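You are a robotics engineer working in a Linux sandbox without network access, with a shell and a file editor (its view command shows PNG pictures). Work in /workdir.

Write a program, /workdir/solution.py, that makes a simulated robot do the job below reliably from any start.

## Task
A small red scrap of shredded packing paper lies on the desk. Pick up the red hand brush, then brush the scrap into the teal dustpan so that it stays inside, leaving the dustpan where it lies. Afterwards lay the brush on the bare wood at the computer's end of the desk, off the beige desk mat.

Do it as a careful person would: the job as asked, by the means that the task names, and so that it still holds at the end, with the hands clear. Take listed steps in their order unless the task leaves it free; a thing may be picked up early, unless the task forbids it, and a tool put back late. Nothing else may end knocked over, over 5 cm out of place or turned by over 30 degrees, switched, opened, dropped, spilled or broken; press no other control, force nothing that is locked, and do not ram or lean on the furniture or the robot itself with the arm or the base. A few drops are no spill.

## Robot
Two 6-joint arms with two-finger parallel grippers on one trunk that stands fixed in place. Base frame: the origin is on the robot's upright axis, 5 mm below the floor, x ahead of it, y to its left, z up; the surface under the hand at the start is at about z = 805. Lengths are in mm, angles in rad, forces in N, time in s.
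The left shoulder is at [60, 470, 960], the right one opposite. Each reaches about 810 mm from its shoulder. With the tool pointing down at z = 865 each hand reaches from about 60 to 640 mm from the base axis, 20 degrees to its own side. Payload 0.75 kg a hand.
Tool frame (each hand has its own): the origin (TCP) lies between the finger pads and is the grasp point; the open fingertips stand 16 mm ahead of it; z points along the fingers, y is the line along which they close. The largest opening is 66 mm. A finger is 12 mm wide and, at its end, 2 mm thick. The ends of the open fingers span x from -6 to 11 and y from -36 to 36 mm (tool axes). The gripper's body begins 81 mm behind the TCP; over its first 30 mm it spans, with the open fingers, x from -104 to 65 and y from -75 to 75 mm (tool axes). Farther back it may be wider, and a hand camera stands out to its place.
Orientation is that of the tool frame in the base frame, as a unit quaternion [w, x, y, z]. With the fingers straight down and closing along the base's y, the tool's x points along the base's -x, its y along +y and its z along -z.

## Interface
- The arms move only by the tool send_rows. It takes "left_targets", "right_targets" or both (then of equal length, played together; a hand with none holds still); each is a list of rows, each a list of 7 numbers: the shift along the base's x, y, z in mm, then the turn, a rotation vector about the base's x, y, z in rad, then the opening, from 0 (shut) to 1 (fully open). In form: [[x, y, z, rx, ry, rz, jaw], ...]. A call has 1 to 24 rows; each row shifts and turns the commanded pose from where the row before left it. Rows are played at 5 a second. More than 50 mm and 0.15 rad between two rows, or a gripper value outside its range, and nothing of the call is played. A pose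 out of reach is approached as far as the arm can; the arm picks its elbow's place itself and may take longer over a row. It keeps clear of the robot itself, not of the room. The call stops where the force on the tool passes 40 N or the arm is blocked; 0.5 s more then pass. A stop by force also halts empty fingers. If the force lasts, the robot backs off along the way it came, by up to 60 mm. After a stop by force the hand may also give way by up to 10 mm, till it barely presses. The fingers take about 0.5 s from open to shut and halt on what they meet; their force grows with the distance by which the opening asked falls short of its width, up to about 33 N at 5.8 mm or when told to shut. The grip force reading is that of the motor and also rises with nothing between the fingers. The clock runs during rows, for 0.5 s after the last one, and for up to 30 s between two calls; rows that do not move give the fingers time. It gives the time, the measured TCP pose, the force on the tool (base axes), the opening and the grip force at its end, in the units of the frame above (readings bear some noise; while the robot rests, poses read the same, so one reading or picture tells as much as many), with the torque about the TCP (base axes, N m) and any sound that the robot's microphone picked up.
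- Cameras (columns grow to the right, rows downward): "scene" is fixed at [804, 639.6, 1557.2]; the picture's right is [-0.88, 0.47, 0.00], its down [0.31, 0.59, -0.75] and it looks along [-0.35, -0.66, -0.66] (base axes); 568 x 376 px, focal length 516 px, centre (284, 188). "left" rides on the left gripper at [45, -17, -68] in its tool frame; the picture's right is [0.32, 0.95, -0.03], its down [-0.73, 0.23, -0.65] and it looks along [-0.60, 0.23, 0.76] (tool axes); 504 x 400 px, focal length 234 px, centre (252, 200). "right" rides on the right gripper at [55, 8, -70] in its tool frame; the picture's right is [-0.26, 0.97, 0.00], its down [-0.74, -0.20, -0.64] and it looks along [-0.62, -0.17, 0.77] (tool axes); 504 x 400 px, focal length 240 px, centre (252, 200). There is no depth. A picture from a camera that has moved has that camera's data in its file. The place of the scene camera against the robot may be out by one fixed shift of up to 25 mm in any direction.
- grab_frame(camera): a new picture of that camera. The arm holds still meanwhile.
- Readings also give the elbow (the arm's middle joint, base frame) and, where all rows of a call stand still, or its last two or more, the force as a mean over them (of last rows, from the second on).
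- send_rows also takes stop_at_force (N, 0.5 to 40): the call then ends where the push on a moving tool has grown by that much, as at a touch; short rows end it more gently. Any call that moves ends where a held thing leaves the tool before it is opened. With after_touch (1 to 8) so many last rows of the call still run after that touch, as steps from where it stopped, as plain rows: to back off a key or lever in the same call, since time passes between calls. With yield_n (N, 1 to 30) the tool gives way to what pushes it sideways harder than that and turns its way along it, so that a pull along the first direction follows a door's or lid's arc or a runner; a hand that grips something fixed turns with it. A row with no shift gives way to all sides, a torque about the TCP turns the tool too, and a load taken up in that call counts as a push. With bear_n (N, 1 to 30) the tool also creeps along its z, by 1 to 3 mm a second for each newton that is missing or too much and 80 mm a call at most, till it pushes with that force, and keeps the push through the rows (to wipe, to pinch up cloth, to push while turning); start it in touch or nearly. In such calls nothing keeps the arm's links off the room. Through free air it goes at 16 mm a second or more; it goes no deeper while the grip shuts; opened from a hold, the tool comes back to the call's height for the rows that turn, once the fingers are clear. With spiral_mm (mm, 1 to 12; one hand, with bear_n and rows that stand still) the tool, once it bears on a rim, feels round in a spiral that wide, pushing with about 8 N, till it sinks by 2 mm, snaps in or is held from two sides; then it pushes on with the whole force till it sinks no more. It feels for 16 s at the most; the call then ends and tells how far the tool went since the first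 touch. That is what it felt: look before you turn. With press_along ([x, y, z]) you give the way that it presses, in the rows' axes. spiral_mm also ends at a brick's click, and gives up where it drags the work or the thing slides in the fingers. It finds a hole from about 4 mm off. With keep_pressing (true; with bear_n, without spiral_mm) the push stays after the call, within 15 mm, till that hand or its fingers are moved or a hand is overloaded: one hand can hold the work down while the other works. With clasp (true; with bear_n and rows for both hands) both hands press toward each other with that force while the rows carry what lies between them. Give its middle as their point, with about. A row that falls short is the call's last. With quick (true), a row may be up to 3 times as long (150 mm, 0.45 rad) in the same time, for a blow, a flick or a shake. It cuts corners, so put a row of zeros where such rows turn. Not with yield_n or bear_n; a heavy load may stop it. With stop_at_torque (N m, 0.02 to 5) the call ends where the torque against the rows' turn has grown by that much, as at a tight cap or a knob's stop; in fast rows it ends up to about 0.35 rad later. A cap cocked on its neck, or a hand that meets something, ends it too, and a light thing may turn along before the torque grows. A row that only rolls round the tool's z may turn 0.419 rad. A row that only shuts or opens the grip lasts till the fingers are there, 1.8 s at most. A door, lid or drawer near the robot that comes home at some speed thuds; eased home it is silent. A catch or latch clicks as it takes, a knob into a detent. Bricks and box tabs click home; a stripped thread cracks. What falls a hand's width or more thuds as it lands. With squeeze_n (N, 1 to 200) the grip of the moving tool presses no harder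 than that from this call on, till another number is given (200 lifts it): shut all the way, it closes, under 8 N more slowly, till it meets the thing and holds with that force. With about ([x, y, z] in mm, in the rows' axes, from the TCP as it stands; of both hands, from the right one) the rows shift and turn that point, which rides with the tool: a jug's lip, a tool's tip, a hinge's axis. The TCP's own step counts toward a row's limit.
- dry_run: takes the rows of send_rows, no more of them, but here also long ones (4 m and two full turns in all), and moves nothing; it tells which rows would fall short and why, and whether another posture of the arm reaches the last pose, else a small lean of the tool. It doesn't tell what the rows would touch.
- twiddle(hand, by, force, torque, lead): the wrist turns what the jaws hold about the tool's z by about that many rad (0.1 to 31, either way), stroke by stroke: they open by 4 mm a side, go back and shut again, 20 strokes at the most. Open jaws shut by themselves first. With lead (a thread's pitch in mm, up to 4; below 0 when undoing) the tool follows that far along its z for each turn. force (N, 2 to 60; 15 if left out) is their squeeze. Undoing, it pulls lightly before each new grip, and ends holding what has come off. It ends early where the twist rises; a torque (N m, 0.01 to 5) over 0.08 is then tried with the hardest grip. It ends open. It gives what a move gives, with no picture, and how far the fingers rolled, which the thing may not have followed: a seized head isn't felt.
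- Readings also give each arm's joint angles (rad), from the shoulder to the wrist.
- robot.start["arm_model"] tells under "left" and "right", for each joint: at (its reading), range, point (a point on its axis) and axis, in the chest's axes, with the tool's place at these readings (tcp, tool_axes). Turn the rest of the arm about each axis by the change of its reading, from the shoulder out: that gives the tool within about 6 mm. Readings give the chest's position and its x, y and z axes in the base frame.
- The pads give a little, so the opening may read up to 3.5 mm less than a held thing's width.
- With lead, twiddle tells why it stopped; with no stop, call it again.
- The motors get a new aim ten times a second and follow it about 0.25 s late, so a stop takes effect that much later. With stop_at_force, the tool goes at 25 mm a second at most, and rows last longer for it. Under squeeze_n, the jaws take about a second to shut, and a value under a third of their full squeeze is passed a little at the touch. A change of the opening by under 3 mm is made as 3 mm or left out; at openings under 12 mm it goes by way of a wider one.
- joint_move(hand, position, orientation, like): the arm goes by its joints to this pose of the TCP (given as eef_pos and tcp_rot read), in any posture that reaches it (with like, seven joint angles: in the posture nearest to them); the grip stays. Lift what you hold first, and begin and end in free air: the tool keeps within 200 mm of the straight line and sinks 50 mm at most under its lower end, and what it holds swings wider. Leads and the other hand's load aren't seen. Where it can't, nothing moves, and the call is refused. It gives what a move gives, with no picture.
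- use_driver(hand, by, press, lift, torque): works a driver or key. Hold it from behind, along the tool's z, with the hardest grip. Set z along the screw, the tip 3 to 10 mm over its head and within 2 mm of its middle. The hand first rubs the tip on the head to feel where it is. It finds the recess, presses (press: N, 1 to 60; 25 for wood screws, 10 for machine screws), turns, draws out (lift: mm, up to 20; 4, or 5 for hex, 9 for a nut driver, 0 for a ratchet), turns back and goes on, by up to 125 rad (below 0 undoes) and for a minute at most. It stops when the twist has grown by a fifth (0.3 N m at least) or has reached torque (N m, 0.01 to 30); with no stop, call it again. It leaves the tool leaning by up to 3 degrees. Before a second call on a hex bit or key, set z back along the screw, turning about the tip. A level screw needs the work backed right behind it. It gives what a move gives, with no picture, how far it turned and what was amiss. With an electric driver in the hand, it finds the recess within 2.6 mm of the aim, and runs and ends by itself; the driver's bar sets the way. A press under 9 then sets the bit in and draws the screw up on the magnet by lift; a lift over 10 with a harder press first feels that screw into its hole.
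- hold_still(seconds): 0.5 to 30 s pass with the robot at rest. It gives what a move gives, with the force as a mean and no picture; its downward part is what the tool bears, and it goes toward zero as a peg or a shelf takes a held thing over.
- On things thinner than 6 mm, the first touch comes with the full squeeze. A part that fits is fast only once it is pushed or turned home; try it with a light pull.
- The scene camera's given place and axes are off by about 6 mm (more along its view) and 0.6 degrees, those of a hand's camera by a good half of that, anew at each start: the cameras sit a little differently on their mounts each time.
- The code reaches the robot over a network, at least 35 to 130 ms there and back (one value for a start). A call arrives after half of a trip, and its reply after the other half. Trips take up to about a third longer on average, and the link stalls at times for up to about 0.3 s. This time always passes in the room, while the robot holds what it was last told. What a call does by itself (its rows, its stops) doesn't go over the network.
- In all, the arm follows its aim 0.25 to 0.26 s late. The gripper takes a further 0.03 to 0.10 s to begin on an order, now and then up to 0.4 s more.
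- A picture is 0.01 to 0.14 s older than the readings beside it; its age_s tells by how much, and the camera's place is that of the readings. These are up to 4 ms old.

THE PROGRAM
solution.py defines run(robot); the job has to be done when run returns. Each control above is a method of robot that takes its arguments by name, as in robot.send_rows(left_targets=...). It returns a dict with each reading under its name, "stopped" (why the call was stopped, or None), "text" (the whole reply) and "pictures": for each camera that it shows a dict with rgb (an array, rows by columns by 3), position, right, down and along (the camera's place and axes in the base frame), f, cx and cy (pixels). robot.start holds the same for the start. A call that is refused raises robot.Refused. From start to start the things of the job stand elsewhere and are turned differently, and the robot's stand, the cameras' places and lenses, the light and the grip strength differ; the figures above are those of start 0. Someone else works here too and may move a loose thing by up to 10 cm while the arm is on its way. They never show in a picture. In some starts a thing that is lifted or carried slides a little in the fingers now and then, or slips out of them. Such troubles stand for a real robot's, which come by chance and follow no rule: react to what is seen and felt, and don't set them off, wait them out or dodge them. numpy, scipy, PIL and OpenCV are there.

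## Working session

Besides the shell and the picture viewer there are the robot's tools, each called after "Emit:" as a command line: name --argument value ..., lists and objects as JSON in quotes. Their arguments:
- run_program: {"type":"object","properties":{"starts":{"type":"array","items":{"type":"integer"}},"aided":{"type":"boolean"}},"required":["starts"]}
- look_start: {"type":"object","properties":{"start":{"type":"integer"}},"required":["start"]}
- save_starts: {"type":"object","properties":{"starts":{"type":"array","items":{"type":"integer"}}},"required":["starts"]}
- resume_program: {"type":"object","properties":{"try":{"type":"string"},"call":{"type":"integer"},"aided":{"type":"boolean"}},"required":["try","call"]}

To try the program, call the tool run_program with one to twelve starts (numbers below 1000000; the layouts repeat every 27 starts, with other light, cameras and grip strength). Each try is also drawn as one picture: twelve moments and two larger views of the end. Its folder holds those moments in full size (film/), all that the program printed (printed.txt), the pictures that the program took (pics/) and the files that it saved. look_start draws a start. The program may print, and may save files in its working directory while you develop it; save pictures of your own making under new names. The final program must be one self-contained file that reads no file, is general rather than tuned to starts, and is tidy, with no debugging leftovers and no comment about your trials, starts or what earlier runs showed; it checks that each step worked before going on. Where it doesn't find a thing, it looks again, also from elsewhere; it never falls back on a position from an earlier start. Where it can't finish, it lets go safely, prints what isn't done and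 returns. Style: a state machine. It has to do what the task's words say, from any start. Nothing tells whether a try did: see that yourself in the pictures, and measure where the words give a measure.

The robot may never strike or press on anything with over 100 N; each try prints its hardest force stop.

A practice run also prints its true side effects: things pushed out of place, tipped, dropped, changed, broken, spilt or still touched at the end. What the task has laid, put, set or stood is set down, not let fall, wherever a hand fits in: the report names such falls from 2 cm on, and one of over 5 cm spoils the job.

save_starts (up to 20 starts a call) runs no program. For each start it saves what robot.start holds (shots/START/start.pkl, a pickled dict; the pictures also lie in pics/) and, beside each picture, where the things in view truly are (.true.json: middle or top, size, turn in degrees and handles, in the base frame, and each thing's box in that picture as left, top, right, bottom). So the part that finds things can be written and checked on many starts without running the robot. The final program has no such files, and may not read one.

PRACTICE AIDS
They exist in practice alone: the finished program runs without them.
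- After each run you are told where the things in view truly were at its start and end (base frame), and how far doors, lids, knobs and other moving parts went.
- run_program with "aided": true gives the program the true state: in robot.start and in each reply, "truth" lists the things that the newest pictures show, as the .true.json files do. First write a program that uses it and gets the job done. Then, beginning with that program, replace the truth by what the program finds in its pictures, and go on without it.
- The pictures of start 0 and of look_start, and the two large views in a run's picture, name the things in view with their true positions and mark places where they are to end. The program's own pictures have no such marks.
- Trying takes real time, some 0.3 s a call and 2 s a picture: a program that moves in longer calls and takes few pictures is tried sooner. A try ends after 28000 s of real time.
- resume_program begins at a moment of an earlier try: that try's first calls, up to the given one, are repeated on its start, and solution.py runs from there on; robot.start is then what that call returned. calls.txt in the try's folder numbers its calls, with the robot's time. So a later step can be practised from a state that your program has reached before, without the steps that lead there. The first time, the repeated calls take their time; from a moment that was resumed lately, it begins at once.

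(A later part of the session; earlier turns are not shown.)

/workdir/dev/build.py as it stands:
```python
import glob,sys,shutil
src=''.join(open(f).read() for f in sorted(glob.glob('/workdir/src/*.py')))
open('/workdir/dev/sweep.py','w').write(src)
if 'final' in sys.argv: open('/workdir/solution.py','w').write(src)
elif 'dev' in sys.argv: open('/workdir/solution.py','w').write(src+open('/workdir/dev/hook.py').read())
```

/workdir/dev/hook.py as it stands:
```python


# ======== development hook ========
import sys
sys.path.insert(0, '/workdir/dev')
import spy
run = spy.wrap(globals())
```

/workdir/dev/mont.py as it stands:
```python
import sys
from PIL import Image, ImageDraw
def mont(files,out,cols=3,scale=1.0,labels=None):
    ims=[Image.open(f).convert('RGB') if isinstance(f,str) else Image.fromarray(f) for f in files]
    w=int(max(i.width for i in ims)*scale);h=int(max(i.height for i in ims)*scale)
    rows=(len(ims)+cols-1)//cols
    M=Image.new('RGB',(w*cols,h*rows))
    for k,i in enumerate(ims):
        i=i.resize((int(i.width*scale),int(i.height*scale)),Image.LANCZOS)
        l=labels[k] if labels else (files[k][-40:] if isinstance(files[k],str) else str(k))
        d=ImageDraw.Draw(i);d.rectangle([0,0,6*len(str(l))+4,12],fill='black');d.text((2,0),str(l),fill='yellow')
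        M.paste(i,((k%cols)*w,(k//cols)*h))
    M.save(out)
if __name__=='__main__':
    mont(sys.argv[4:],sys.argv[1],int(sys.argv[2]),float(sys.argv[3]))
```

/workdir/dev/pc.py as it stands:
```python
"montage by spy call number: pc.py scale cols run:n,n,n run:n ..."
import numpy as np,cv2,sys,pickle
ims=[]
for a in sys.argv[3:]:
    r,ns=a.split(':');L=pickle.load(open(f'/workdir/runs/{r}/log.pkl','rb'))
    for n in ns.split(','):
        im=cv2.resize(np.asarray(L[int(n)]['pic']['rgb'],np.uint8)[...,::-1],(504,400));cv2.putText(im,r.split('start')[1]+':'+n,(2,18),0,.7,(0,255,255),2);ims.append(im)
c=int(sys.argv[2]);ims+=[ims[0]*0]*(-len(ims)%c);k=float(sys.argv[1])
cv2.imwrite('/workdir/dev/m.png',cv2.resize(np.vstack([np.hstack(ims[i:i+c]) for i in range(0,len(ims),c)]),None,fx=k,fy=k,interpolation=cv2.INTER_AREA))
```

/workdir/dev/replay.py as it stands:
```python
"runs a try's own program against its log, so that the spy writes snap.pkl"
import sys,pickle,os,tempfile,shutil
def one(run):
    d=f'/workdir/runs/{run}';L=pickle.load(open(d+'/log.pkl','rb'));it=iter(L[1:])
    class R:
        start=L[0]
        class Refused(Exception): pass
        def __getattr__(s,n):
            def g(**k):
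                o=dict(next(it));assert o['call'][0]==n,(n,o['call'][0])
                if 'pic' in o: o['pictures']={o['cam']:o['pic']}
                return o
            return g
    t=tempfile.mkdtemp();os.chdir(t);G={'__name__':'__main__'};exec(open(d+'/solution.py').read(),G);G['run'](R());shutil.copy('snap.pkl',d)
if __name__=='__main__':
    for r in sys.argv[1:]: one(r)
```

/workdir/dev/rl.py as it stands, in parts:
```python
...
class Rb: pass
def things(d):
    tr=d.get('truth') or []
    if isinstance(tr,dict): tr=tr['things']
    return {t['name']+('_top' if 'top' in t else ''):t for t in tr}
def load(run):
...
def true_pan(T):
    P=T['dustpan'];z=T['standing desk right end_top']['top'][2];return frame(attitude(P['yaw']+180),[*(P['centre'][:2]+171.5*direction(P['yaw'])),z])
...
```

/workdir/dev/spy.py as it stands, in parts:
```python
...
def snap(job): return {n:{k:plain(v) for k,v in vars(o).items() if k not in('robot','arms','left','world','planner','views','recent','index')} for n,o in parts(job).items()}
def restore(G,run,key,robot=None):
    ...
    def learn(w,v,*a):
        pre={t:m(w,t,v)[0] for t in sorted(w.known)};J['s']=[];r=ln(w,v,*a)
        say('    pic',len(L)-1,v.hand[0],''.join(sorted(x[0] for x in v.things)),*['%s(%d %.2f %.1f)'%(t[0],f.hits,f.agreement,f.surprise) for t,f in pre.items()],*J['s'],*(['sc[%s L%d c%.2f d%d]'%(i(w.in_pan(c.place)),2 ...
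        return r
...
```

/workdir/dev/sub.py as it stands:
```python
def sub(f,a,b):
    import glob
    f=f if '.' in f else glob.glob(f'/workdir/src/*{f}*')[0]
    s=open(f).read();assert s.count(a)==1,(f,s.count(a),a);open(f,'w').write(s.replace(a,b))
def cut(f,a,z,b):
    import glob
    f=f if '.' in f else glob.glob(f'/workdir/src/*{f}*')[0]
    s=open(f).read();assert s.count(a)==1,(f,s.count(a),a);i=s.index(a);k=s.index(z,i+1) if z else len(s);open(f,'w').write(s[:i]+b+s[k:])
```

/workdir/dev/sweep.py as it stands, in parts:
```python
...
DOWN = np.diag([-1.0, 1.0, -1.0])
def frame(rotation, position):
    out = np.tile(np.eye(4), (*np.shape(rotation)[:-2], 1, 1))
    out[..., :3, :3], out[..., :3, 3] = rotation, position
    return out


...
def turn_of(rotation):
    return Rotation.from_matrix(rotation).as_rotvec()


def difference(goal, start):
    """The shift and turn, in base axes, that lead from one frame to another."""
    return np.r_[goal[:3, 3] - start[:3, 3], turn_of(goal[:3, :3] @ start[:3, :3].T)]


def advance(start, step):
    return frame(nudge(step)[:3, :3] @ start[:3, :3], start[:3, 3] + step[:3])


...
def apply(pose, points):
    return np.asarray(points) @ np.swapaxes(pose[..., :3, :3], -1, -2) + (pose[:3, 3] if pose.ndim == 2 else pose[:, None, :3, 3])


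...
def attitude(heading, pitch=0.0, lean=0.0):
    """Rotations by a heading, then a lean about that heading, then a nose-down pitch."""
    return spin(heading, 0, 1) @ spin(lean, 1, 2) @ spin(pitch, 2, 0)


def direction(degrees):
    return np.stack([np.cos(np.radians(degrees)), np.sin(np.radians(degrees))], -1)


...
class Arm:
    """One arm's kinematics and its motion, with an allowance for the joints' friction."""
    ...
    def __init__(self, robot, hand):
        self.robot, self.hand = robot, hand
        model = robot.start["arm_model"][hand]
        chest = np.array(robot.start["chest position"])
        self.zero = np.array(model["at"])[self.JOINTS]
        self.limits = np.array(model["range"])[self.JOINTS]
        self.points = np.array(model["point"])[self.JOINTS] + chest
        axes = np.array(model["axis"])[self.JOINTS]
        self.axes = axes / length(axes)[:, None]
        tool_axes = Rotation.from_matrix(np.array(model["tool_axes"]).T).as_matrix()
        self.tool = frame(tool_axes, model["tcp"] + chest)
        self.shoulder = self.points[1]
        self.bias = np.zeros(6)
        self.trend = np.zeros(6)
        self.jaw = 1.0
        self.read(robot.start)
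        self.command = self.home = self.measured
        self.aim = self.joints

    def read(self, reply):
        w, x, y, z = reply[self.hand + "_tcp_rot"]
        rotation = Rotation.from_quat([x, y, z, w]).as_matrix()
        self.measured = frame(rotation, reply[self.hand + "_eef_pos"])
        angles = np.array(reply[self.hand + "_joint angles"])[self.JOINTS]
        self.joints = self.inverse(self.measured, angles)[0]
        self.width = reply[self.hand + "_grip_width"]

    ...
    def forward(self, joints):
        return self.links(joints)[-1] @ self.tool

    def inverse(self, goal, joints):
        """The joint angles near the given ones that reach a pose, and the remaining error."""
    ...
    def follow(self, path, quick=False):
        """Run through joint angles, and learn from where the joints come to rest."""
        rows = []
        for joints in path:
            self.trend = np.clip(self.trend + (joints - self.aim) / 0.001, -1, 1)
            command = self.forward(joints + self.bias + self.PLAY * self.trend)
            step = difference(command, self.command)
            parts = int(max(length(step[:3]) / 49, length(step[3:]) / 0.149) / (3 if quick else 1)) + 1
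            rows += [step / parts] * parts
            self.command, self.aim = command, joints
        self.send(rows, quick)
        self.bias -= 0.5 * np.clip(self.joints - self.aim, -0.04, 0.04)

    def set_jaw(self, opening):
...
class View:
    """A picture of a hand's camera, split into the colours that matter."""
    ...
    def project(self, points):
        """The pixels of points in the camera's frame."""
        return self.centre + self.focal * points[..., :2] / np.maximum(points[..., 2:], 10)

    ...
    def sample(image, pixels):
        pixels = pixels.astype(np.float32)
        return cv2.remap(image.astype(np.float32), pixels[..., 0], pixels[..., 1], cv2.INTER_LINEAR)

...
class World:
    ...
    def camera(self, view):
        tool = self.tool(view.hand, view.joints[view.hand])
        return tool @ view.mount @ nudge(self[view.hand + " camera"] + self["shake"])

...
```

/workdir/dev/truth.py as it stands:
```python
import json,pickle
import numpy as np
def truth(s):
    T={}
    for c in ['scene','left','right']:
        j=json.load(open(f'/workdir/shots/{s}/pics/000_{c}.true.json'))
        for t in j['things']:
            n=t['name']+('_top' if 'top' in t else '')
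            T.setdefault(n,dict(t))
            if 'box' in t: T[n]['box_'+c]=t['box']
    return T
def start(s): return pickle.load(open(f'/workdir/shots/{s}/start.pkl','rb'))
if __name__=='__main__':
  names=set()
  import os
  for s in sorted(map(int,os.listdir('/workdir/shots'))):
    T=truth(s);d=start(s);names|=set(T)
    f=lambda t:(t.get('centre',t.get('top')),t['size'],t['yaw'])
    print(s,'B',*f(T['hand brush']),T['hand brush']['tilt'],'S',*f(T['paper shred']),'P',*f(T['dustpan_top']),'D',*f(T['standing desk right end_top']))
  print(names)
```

View /workdir/dev/m.png

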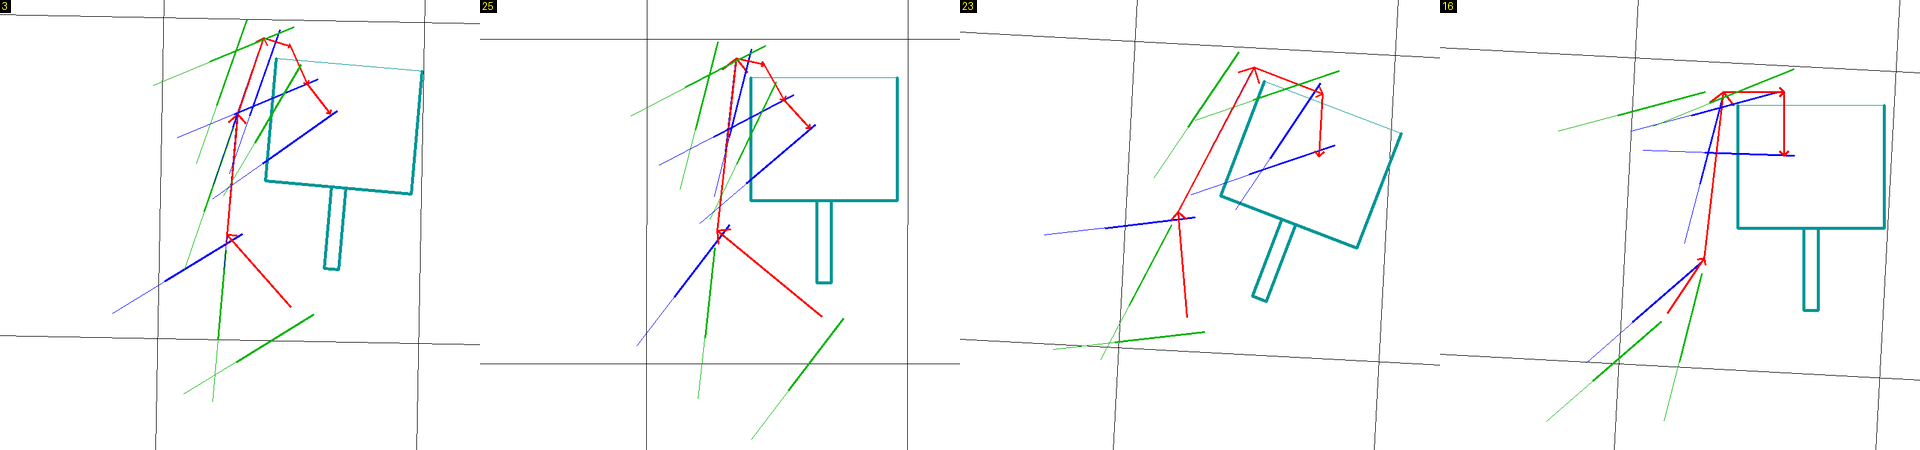

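```bash
cd /workdir/dev && cat > e36.py <<'E'
"joint errors against the commands"
from rl import *
import glob
def one(f):
    L=pickle.load(open(f,'rb'));r=Rb();r.start=L[0];A=Arm(r,'left');cmd=A.measured;q=A.joints;out=[]
    for n,d in enumerate(L[1:],1):
        rows=d['call'][1].get('left_targets')
        if not rows: continue
        Q=[q]
        for row in rows: cmd=advance(cmd,np.array(row[:6]));q=A.inverse(cmd,q)[0];Q.append(q)
        A.read(d)
        if d['stopped'] or any('out of reach' in k for k in d): break
        out.append(dict(run=f[8:20],n=n,Q=np.array(Q),q=A.joints,raw=np.array(d['left_joint angles'])[A.JOINTS],held=10<A.width<26,F=np.r_[d['left_contact_force'],d['left_wrist_torque']]))
    return out
if __name__=='__main__':
    from multiprocessing import Pool
    D=Pool(2).map(one,sorted(glob.glob('../runs/05[345]*/log.pkl')));pickle.dump(D,open('jerr.pkl','wb'))
    np.set_printoptions(precision=2)
    for R in D:
        if R[0]['run'] in('054_start376',):
            for o in R[6:26]: print(o['n'],len(o['Q'])-1,o['q'],((o['q']-o['Q'][-1])*1e3).round().astype(int),((o['Q'][-1]-o['Q'][-2])*1e3).round().astype(int))
E
python e36.py
```

```text
14 1 [ 0.73  0.5   1.56  0.14  0.92 -0.96] [-12  -4  -3  31  34 -27] [ 2 -1 -6 -3  1  4]
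15 3 [ 0.73  0.5   1.56  0.13  0.92 -0.95] [-10  -4  -3  23  33 -20] [0 0 0 0 0 0]
16 6 [ 0.66  0.38  1.62  0.14  0.97 -1.02] [ -8  39 -21  25  46 -23] [-24 -24  40   4 -12 -28]
17 4 [ 0.66  0.42  1.69  0.14  0.87 -1.03] [ -7  -8  -6  23  33 -22] [  0  12   8   2 -20  -4]
18 3 [ 0.66  0.42  1.69  0.14  0.87 -1.03] [ -8  -7  -5  23  33 -21] [0 0 0 0 0 0]
19 4 [ 0.66  0.32  1.55  0.12  1.11 -0.99] [ -9  37  -9  26  34 -29] [  0 -21 -35  -4  56  10]
20 5 [ 0.21  0.08  1.93  0.44  1.03 -1.6 ] [ -2  31 -32  -3  46   4] [-106  -22   43   66   22 -138]
22 4 [ 0.19  0.23  2.03  0.53  0.84 -1.76] [ -9  -7 -23  -5  58   4] [ -1  38  15  21 -43 -39]
23 1 [ 0.19  0.23  2.02  0.53  0.84 -1.77] [-12  -3 -23  -6  61   2] [ 2  0 -1  7 -3 -7]
24 1 [ 0.19  0.23  2.03  0.54  0.83 -1.77] [-13  -2 -19  -1  51   3] [ 2 -2 -1  4 -3 -3]
25 1 [ 0.19  0.23  2.03  0.53  0.83 -1.77] [-13  -1 -16  -9  48  10] [ 2 -2 -2  0  4 -2]
26 3 [ 0.19  0.23  2.03  0.53  0.83 -1.77] [-12   0 -17  -6  50   3] [0 0 0 0 0 0]
27 3 [ 0.27  0.15  1.94  0.39  0.93 -1.57] [-17  33  -6  12  44 -16] [ 26 -19 -29 -48  34  68]
31 24 [ 0.34  0.55  1.34  0.35  0.94 -1.05] [ -5  -1   5  14  31 -16] [-20  66 -52  39   5 -30]
32 15 [ 1.09  0.81  1.09 -1.14  0.73  1.5 ] [ -9 -18  42   4 -28  -3] [  35   52  -41 -151   40  152]
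35 9 [ 1.07  0.87  1.04 -1.26  0.67  1.68] [ 14 -15  42 -11 -13  20] [0 0 0 0 0 0]
36 2 [ 1.07  0.85  1.05 -1.19  0.71  1.63] [ -1  32  23 -23 -28  20] [ 10 -14  14  29   7 -16]
42 24 [ 0.31  0.6   1.37  0.62  1.2  -0.87] [-13  35 -11  19  24   2] [  8 -26  44  -4 -12  -8]
43 24 [ 0.64  0.21  2.01  0.71  0.94 -0.92] [-17  23  -5   6  32  -6] [ 39  -6   9   8 -21  27]
44 22 [ 1.56  0.47  1.52 -0.28  0.79  1.02] [ -6 -19  36  15 -21 -13] [  48   47  -84 -115  106   87]
```

```bash
cd /workdir/dev && cat > e37.py <<'E'
from rl import *
from truth import start
D=pickle.load(open('jerr.pkl','rb'));r=Rb();r.start=start(0);A=Arm(r,'left')
np.set_printoptions(precision=0)
def jac(q):
    links=A.links(q);pose=links[-1]@A.tool;axes=np.array([l[:3,:3]@a for l,a in zip(links,A.axes)]);pts=np.array([apply(l,p) for l,p in zip(links,A.points)])
    return np.hstack([np.cross(axes,pose[:3,3]-pts),axes@pose[:3,:3]]).T,axes,pts,pose
allr=[]
for R in D:
    tr=np.zeros(6);X=[];Y=[];G=[];TR=[]
    for o in R:
        for a,b in zip(o['Q'][:-1],o['Q'][1:]): tr=np.clip(tr+(b-a)/A.PLAY,-1,1)
        J,axes,pts,pose=jac(o['q']);X.append(np.linalg.inv(J));Y.append(o['q']-o['Q'][-1]+A.PLAY*tr);TR.append(tr)
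        G.append(np.cross(apply(pose,[0,0,-100])-pts,[0,0,-1])[:,:]*axes)
    X=np.array(X);Y=np.array(Y);c=np.linalg.lstsq(X.reshape(-1,6),Y.ravel(),rcond=None)[0];res=Y-X@c
    allr.append((res,np.array(G).sum(-1),np.array(TR),np.array([o['q'] for o in R]),X,Y))
    if len(allr)%3==0: print(R[0]['run'],len(R),c*[1,1,1,1e3,1e3,1e3],'joint-mean',(Y-Y.mean(0)).std(0)*1e3,'cart',np.sqrt((res**2).mean(0))*1e3)
pickle.dump(allr,open('jerr2.pkl','wb'))
E
python e37.py
```

```text
053_start330 39 [-0. -0.  5. 26. -6. -2.] joint-mean [ 5. 11. 21. 15. 25. 15.] cart [ 3. 13. 12.  6.  8.  5.]
053_start333 36 [ 1.  0.  3. 15. -9. -0.] joint-mean [ 6. 10. 12. 12. 18. 11.] cart [ 4. 12. 10.  5. 10.  6.]
053_start337 61 [ 0. -0.  3. 22. -6.  3.] joint-mean [ 4. 13. 23. 19. 29. 20.] cart [ 3. 15. 14.  7. 11.  8.]
054_start354 36 [ 0.  0.  1. 23. -3. -0.] joint-mean [ 5. 11. 20. 15. 23. 18.] cart [ 4. 13. 11.  6. 10.  6.]
054_start370 117 [ 2.  0.  7. 21. -8. -0.] joint-mean [ 5. 10. 20. 22. 24. 22.] cart [ 4. 16. 13.  7.  9.  7.]
054_start376 40 [ 1. -0.  4. 18. -8. -0.] joint-mean [ 6.  9. 18. 13. 26. 13.] cart [ 4. 13. 11.  6. 10.  7.]
055_start389 59 [-1.  0.  2. 26. -3. -1.] joint-mean [ 4. 12. 21. 10. 26. 12.] cart [ 4. 13. 11.  7. 11.  7.]
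055_start395 42 [  0.  -1.   3.  18. -13.   3.] joint-mean [ 5. 12. 11. 12. 14. 14.] cart [ 3. 14. 11.  6. 10.  7.]
055_start399 45 [ 2. -0.  3. 18. -8.  0.] joint-mean [ 6. 10. 14. 11. 20. 14.] cart [ 4. 12. 11.  5. 10.  6.]
```

```bash
cd /workdir/dev && cat > e38.py <<'E'
from rl import *
from truth import start
import glob
D=pickle.load(open('jerr.pkl','rb'));R2=pickle.load(open('jerr2.pkl','rb'));r=Rb();r.start=start(0);A=Arm(r,'left')
np.set_printoptions(precision=0)
def fit(width,use):
    rows=[];Y=[];N=len(D)
    for k,(R,(res,G,TR,Q,X,y)) in enumerate(zip(D,R2)):
        tr=np.zeros(6)
        for o,g,x in zip(R,G,X):
            for a,b in zip(o['Q'][:-1],o['Q'][1:]): tr=np.clip(tr+(b-a)/width,-1,1)
            m=np.zeros((6,6*N));m[:,6*k:6*k+6]=x;last=o['Q'][-1]-o['Q'][-2]
            f=dict(c=np.ones(6),t=tr,g=g/100,tg=tr*abs(g)/100,v=np.clip(last/0.05,-2,2))
            rows.append(np.hstack([np.diag(f[u]) for u in use]+[m]));Y.append(o['q']-o['Q'][-1])
    M=np.vstack(rows);Y=np.array(Y);c=np.linalg.lstsq(M,Y.ravel(),rcond=None)[0];res=Y-(M@c).reshape(-1,6)
    print(use,'rms',res.std(0)*1e3,*['%s %s'%(u,c[6*i:6*i+6]*1e3) for i,u in enumerate(use)]);C=c[6*len(use):].reshape(-1,6)*[1,1,1,1e3,1e3,1e3];print('   off',C.mean(0),C.std(0));return C
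C=fit(A.PLAY,['t']);fit(A.PLAY,['t','c']);fit(A.PLAY,['t','g']);fit(A.PLAY,['t','g','tg']);C=fit(A.PLAY,['t','g','tg','c','v']);fit(A.PLAY*2,['t','g','tg','c','v'])
S=[]
for f in sorted(glob.glob('../runs/05[345]*/log.pkl'))[:6]:
    r.start=pickle.load(open(f,'rb'))[0];a=Arm(r,'left');print(turn_of(a.measured[:3,:3].T@DOWN)*1e3,C[len(S)]);S.append(0)
E
python e38.py
```

```text
['t'] rms [3. 7. 8. 6. 6. 7.] t [ -4. -19. -10.  -5.  -5.  -4.]
   off [ 1.  0.  3. 19. -7.  0.] [1. 1. 1. 4. 3. 2.]
['t', 'c'] rms [3. 6. 6. 6. 5. 6.] t [ -4. -21.  -9.  -5.  -5.  -4.] c [  1.  24.   8.   1.  -1. 440.]
   off [  0.   1.   9.  17. -11. 441.] [1. 1. 1. 3. 2. 1.]
['t', 'g'] rms [3. 5. 6. 5. 5. 6.] t [ -4. -21.  -9.  -5.  -5.  -4.] g [   -0.     5.     3.    14.     5. -3612.]
   off [  0.   0.   9.  18. -13.  -0.] [1. 1. 1. 3. 2. 1.]
['t', 'g', 'tg'] rms [3. 5. 6. 5. 5. 6.] t [ -4. -11.  -4.  -3.  -4.  -3.] g [    0.     5.     3.    13.     5. -4517.] tg [   -0.    -2.    -2.    -6.    -5. -3419.]
   off [  0.   0.   9.  18. -13.  -0.] [1. 1. 1. 3. 2. 1.]
['t', 'g', 'tg', 'c', 'v'] rms [2. 5. 5. 4. 4. 5.] t [ -3. -10.  -4.  -2.  -3.  -2.] g [ -0.   6.  -1.  10.   4. 925.] tg [   0.   -2.   -1.   -2.   -2. -500.] c [ 1. -2.  9.  0.  1. 65.] v [-2. -3. -4. -5. -3. -3.]
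   off [  0.   1.   9.  17. -12.  65.] [1. 1. 1. 3. 2. 1.]
['t', 'g', 'tg', 'c', 'v'] rms [3. 6. 5. 4. 4. 5.] t [-3. -7. -3. -1. -2. -2.] g [  -0.    7.   -2.   11.    4. 3479.] tg [  -0.   -3.   -1.   -3.   -2. -919.] c [    0.    -7.    11.     0.     1. -2637.] v [-2. -6. -4. -5. -4. -3.]
   off [    0.     1.     9.    15.   -13. -2636.] [1. 1. 1. 3. 2. 1.]
[  6. -10.   0.] [  0.   0.   9.  15. -12.  64.]
[12. -6. -2.] [ 0.  1.  9. 17. -9. 64.]
[12. -6.  0.] [ -1.   1.  10.  24. -12.  63.]
[ 8. -8.  0.] [ -0.   1.   5.  12. -13.  64.]
[12. -8.  0.] [ -0.   0.  10.  18. -14.  66.]
[ 8. -6.  0.] [ -0.   1.   7.  14. -13.  65.]
```

```bash
cd /workdir/dev && python - <<'E'
from sub import *
sub('arm','''        self.bias = np.zeros(6)
''','')
sub('arm','joints + self.bias + self.PLAY','joints + self.PLAY')
sub('arm','''        self.bias -= 0.5 * np.clip(self.joints - self.aim, -0.04, 0.04)
''','''        miss = np.clip(self.joints - self.aim, -0.04, 0.04)
        self.command = advance(self.command, 0.45 * difference(self.forward(self.aim + miss), self.forward(self.aim)))
''')
sub('arm','"""Run through joint angles, and learn from where the joints come to rest."""','"""Run through joint angles. Where the joints come to rest tells where the robot holds its commanded pose to be."""')
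E
python build.py; grep -E "pic (3[0-9]|[4-7][0-9]) " ../runs/054_start354/spy.txt | cut -c5-50 | tr '\n' ';'; python pc.py 0.75 3 054_start354:6,38,58,60,65,72
```

```text
pic 34 r bp b(137 0.99 1.7) p(123 0.71 1.0) fo;pic 38 r bp b(74 0.94 5.1) p(52 0.91 1.0);pic 40 r bp b(68 0.94 0.9) p(142 0.91 0.6) sc[;pic 47 r bp b(141 1.00 1.5) p(186 0.98 0.7) sc;pic 51 r bp b(114 0.93 1.7) p(342 0.96 6.0) fo;pic 53 r bp b(72 0.99 1.9) p(338 0.94 4.2) sc[;pic 57 r bp b(96 0.92 1.9) p(294 0.98 5.3) fou;pic 59 r bp b(111 0.99 1.6) p(295 0.98 0.6) sc;pic 64 r bp b(175 1.00 2.4) p(61 0.98 0.8);pic 67 r bp b(171 0.98 1.4) p(44 0.96 0.4) sc[;pic 71 r bp b(110 0.84 5.7) p(159 0.79 0.5) fo;pic 73 r bp b(46 0.69 4.1) p(268 0.94 5.4) fou;pic 78 r bp b(71 0.97 1.8) p(72 0.99 3.0) sc[-;Traceback (most recent call last):
  File "/workdir/dev/pc.py", line 7, in <module>
    im=cv2.resize(np.asarray(L[int(n)]['pic']['rgb'],np.uint8)[...,::-1],(504,400));cv2.putText(im,r.split('start')[1]+':'+n,(2,18),0,.7,(0,255,255),2);ims.append(im)
                             ~~~~~~~~~^^^^^^^
KeyError: 'pic'
```

View /workdir/dev/m.png

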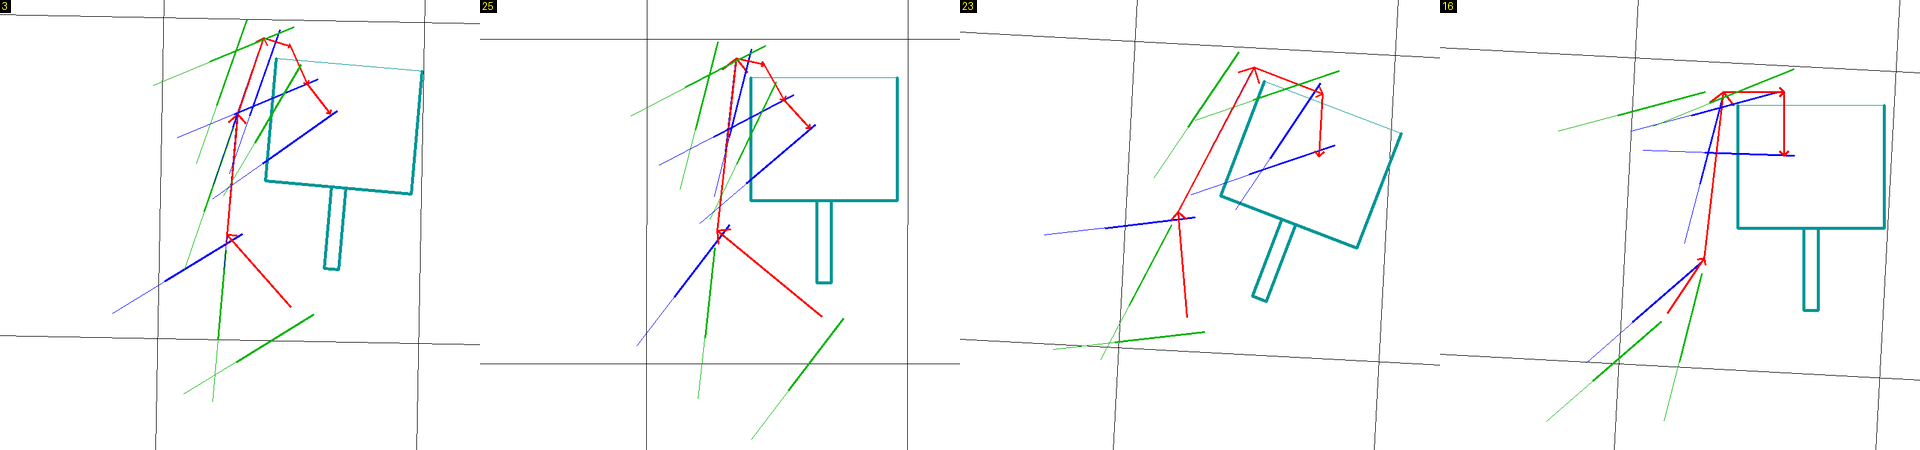

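```bash
cd /workdir/dev && python pc.py 0.75 3 054_start354:6,38,64,67,71,73; (python replay.py 054_start376 054_start354 >/dev/null 2>&1 &)
```

```text
(no output)
```

View /workdir/dev/m.png

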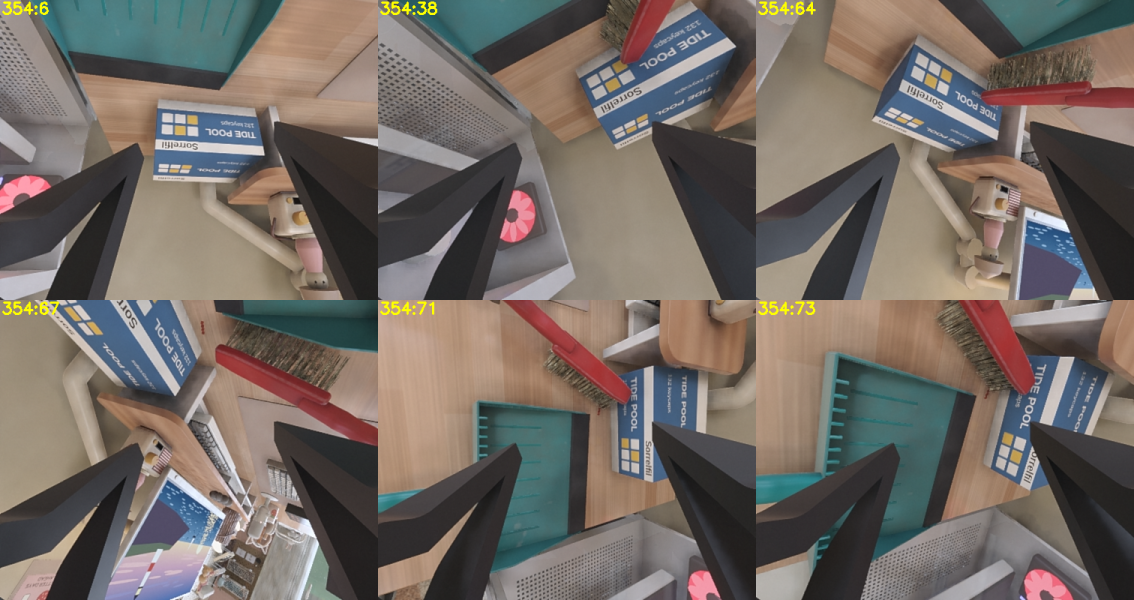

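```bash
cd /workdir/dev && cat > sn.py <<'E'
"views of a run with the world of a snapshot"
from rl import *
import spy
def views(run,L=None):
    L=L or pickle.load(open(f'/workdir/runs/{run}/log.pkl','rb'));r=Rb();r.start=L[0];arms={h:Arm(r,h) for h in('left','right')};T={}
    for n,d in enumerate(L):
        T.update(things(d))
        if 'left_eef_pos' in d:
            for a in arms.values(): a.read(d)
        if 'pic' in d: yield n,(lambda d=d:View(d['cam'],d['pic'],arms)),d['pic']['rgb'],T
def true_box(T):
    b=T['keycap box'];return frame(attitude(b['yaw']+90),[*(b['centre'][:2]+85*direction(b['yaw']-90)),b['centre'][2]-54])
E
cat > e39.py <<'E'
from sn import *
ims=[]
for run in('054_start374','054_start353','055_start398','055_start404','054_start375'):
    S=pickle.load(open(f'../runs/{run}/snap.pkl','rb'));key=[k for k in S if k[1]=='approach'][-1];w=spy.restore(vars(sweep),run,key).world;w.held=False;w.known={'pan'};w.mat=None
    for n,mk,raw,T in views(run):
        if n!=6: continue
        v=mk();w.learn(v);B=w.pose('pan')@np.linalg.inv(true_pan(T))@true_box(T);M=np.linalg.inv(w.camera(v))@B
        y,z=np.meshgrid(np.arange(120,-120,-1.),np.arange(120,-20,-1.));f=v.sample(raw,v.project(apply(M,np.stack([0*y,y,z],-1))))
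        y,x=np.meshgrid(np.arange(120,-120,-1.),np.arange(190,-10,-1.));t=v.sample(raw,v.project(apply(M,np.stack([x,y,0*y+108],-1))))
        im=np.vstack([t,f]);ims.append(im.astype(np.uint8));lg=np.log(im+8);b=(lg[...,1]-lg[...,2]<-.17)
        r=b[:,25:215].mean(1)>.35;e=np.flatnonzero(np.diff(r));c=b[245:300].mean(0)>.5
        print(run,'top x',190-e[e<199],'front z',320-e[e>=200],'y',120-np.flatnonzero(np.diff(c))[[0,-1]],'chroma',np.median((lg[...,0]-lg[...,1])[b]).round(2),np.median((lg[...,1]-lg[...,2])[b]).round(2));break
cv2.imwrite('m.png',np.hstack(ims)[...,::-1])
E
python e39.py
```

```text
054_start374 top x [132 108  83   7] front z [112  90  77  62  51  44  28] y [  97 -101] chroma -0.3 -0.24Traceback (most recent call last):
  File "/workdir/dev/e39.py", line 7, in <module>
    v=mk();w.learn(v);B=w.pose('pan')@np.linalg.inv(true_pan(T))@true_box(T);M=np.linalg.inv(w.camera(v))@B
                                                                 ~~~~~~~~^^^
  File "/workdir/dev/sn.py", line 12, in true_box
    b=T['keycap box'];return frame(attitude(b['yaw']+90),[*(b['centre'][:2]+85*direction(b['yaw']-90)),b['centre'][2]-54])
      ~^^^^^^^^^^^^^^
KeyError: 'keycap box'
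```

View /workdir/dev/m.png

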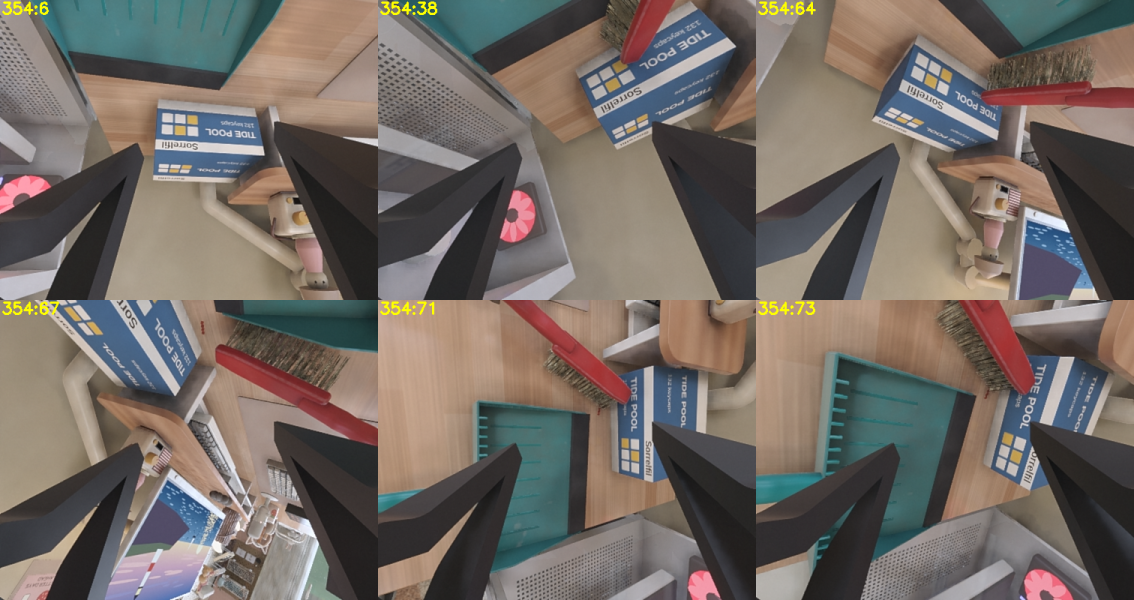

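```bash
cd /workdir/dev && python - <<'E'
from sub import *
sub('/workdir/dev/sn.py',"arms={h:Arm(r,h) for h in('left','right')};T={}","arms={h:Arm(r,h) for h in('left','right')};T={}\n    for d in L[::-1]: T.update(things(d))")
sub('/workdir/dev/e39.py',"'054_start375'","'054_start375','054_start364'")
E
python e39.py
```

```text
054_start374 top x [132 108  83   7] front z [112  90  77  62  51  44  28] y [  97 -101] chroma -0.3 -0.24
054_start353 top x [57 13] front z [113  88  77  59  52  41  29] y [ 96 -98] chroma -0.32 -0.18
055_start398 top x [125  98  78   3] front z [110  88  74  60  48  41  25] y [101 -97] chroma -0.23 -0.26
055_start404 top x [126  90  81   1] front z [109  89  71  62  23] y [ 102 -101] chroma -0.26 -0.32
054_start375 top x [134 105  87   8] front z [111  90  75  62  50  43  26] y [100 -98] chroma -0.2 -0.26
054_start364 top x [130 108  81   8] front z [112  89  76  61  50  42  28] y [100 -98] chroma -0.31 -0.23
```

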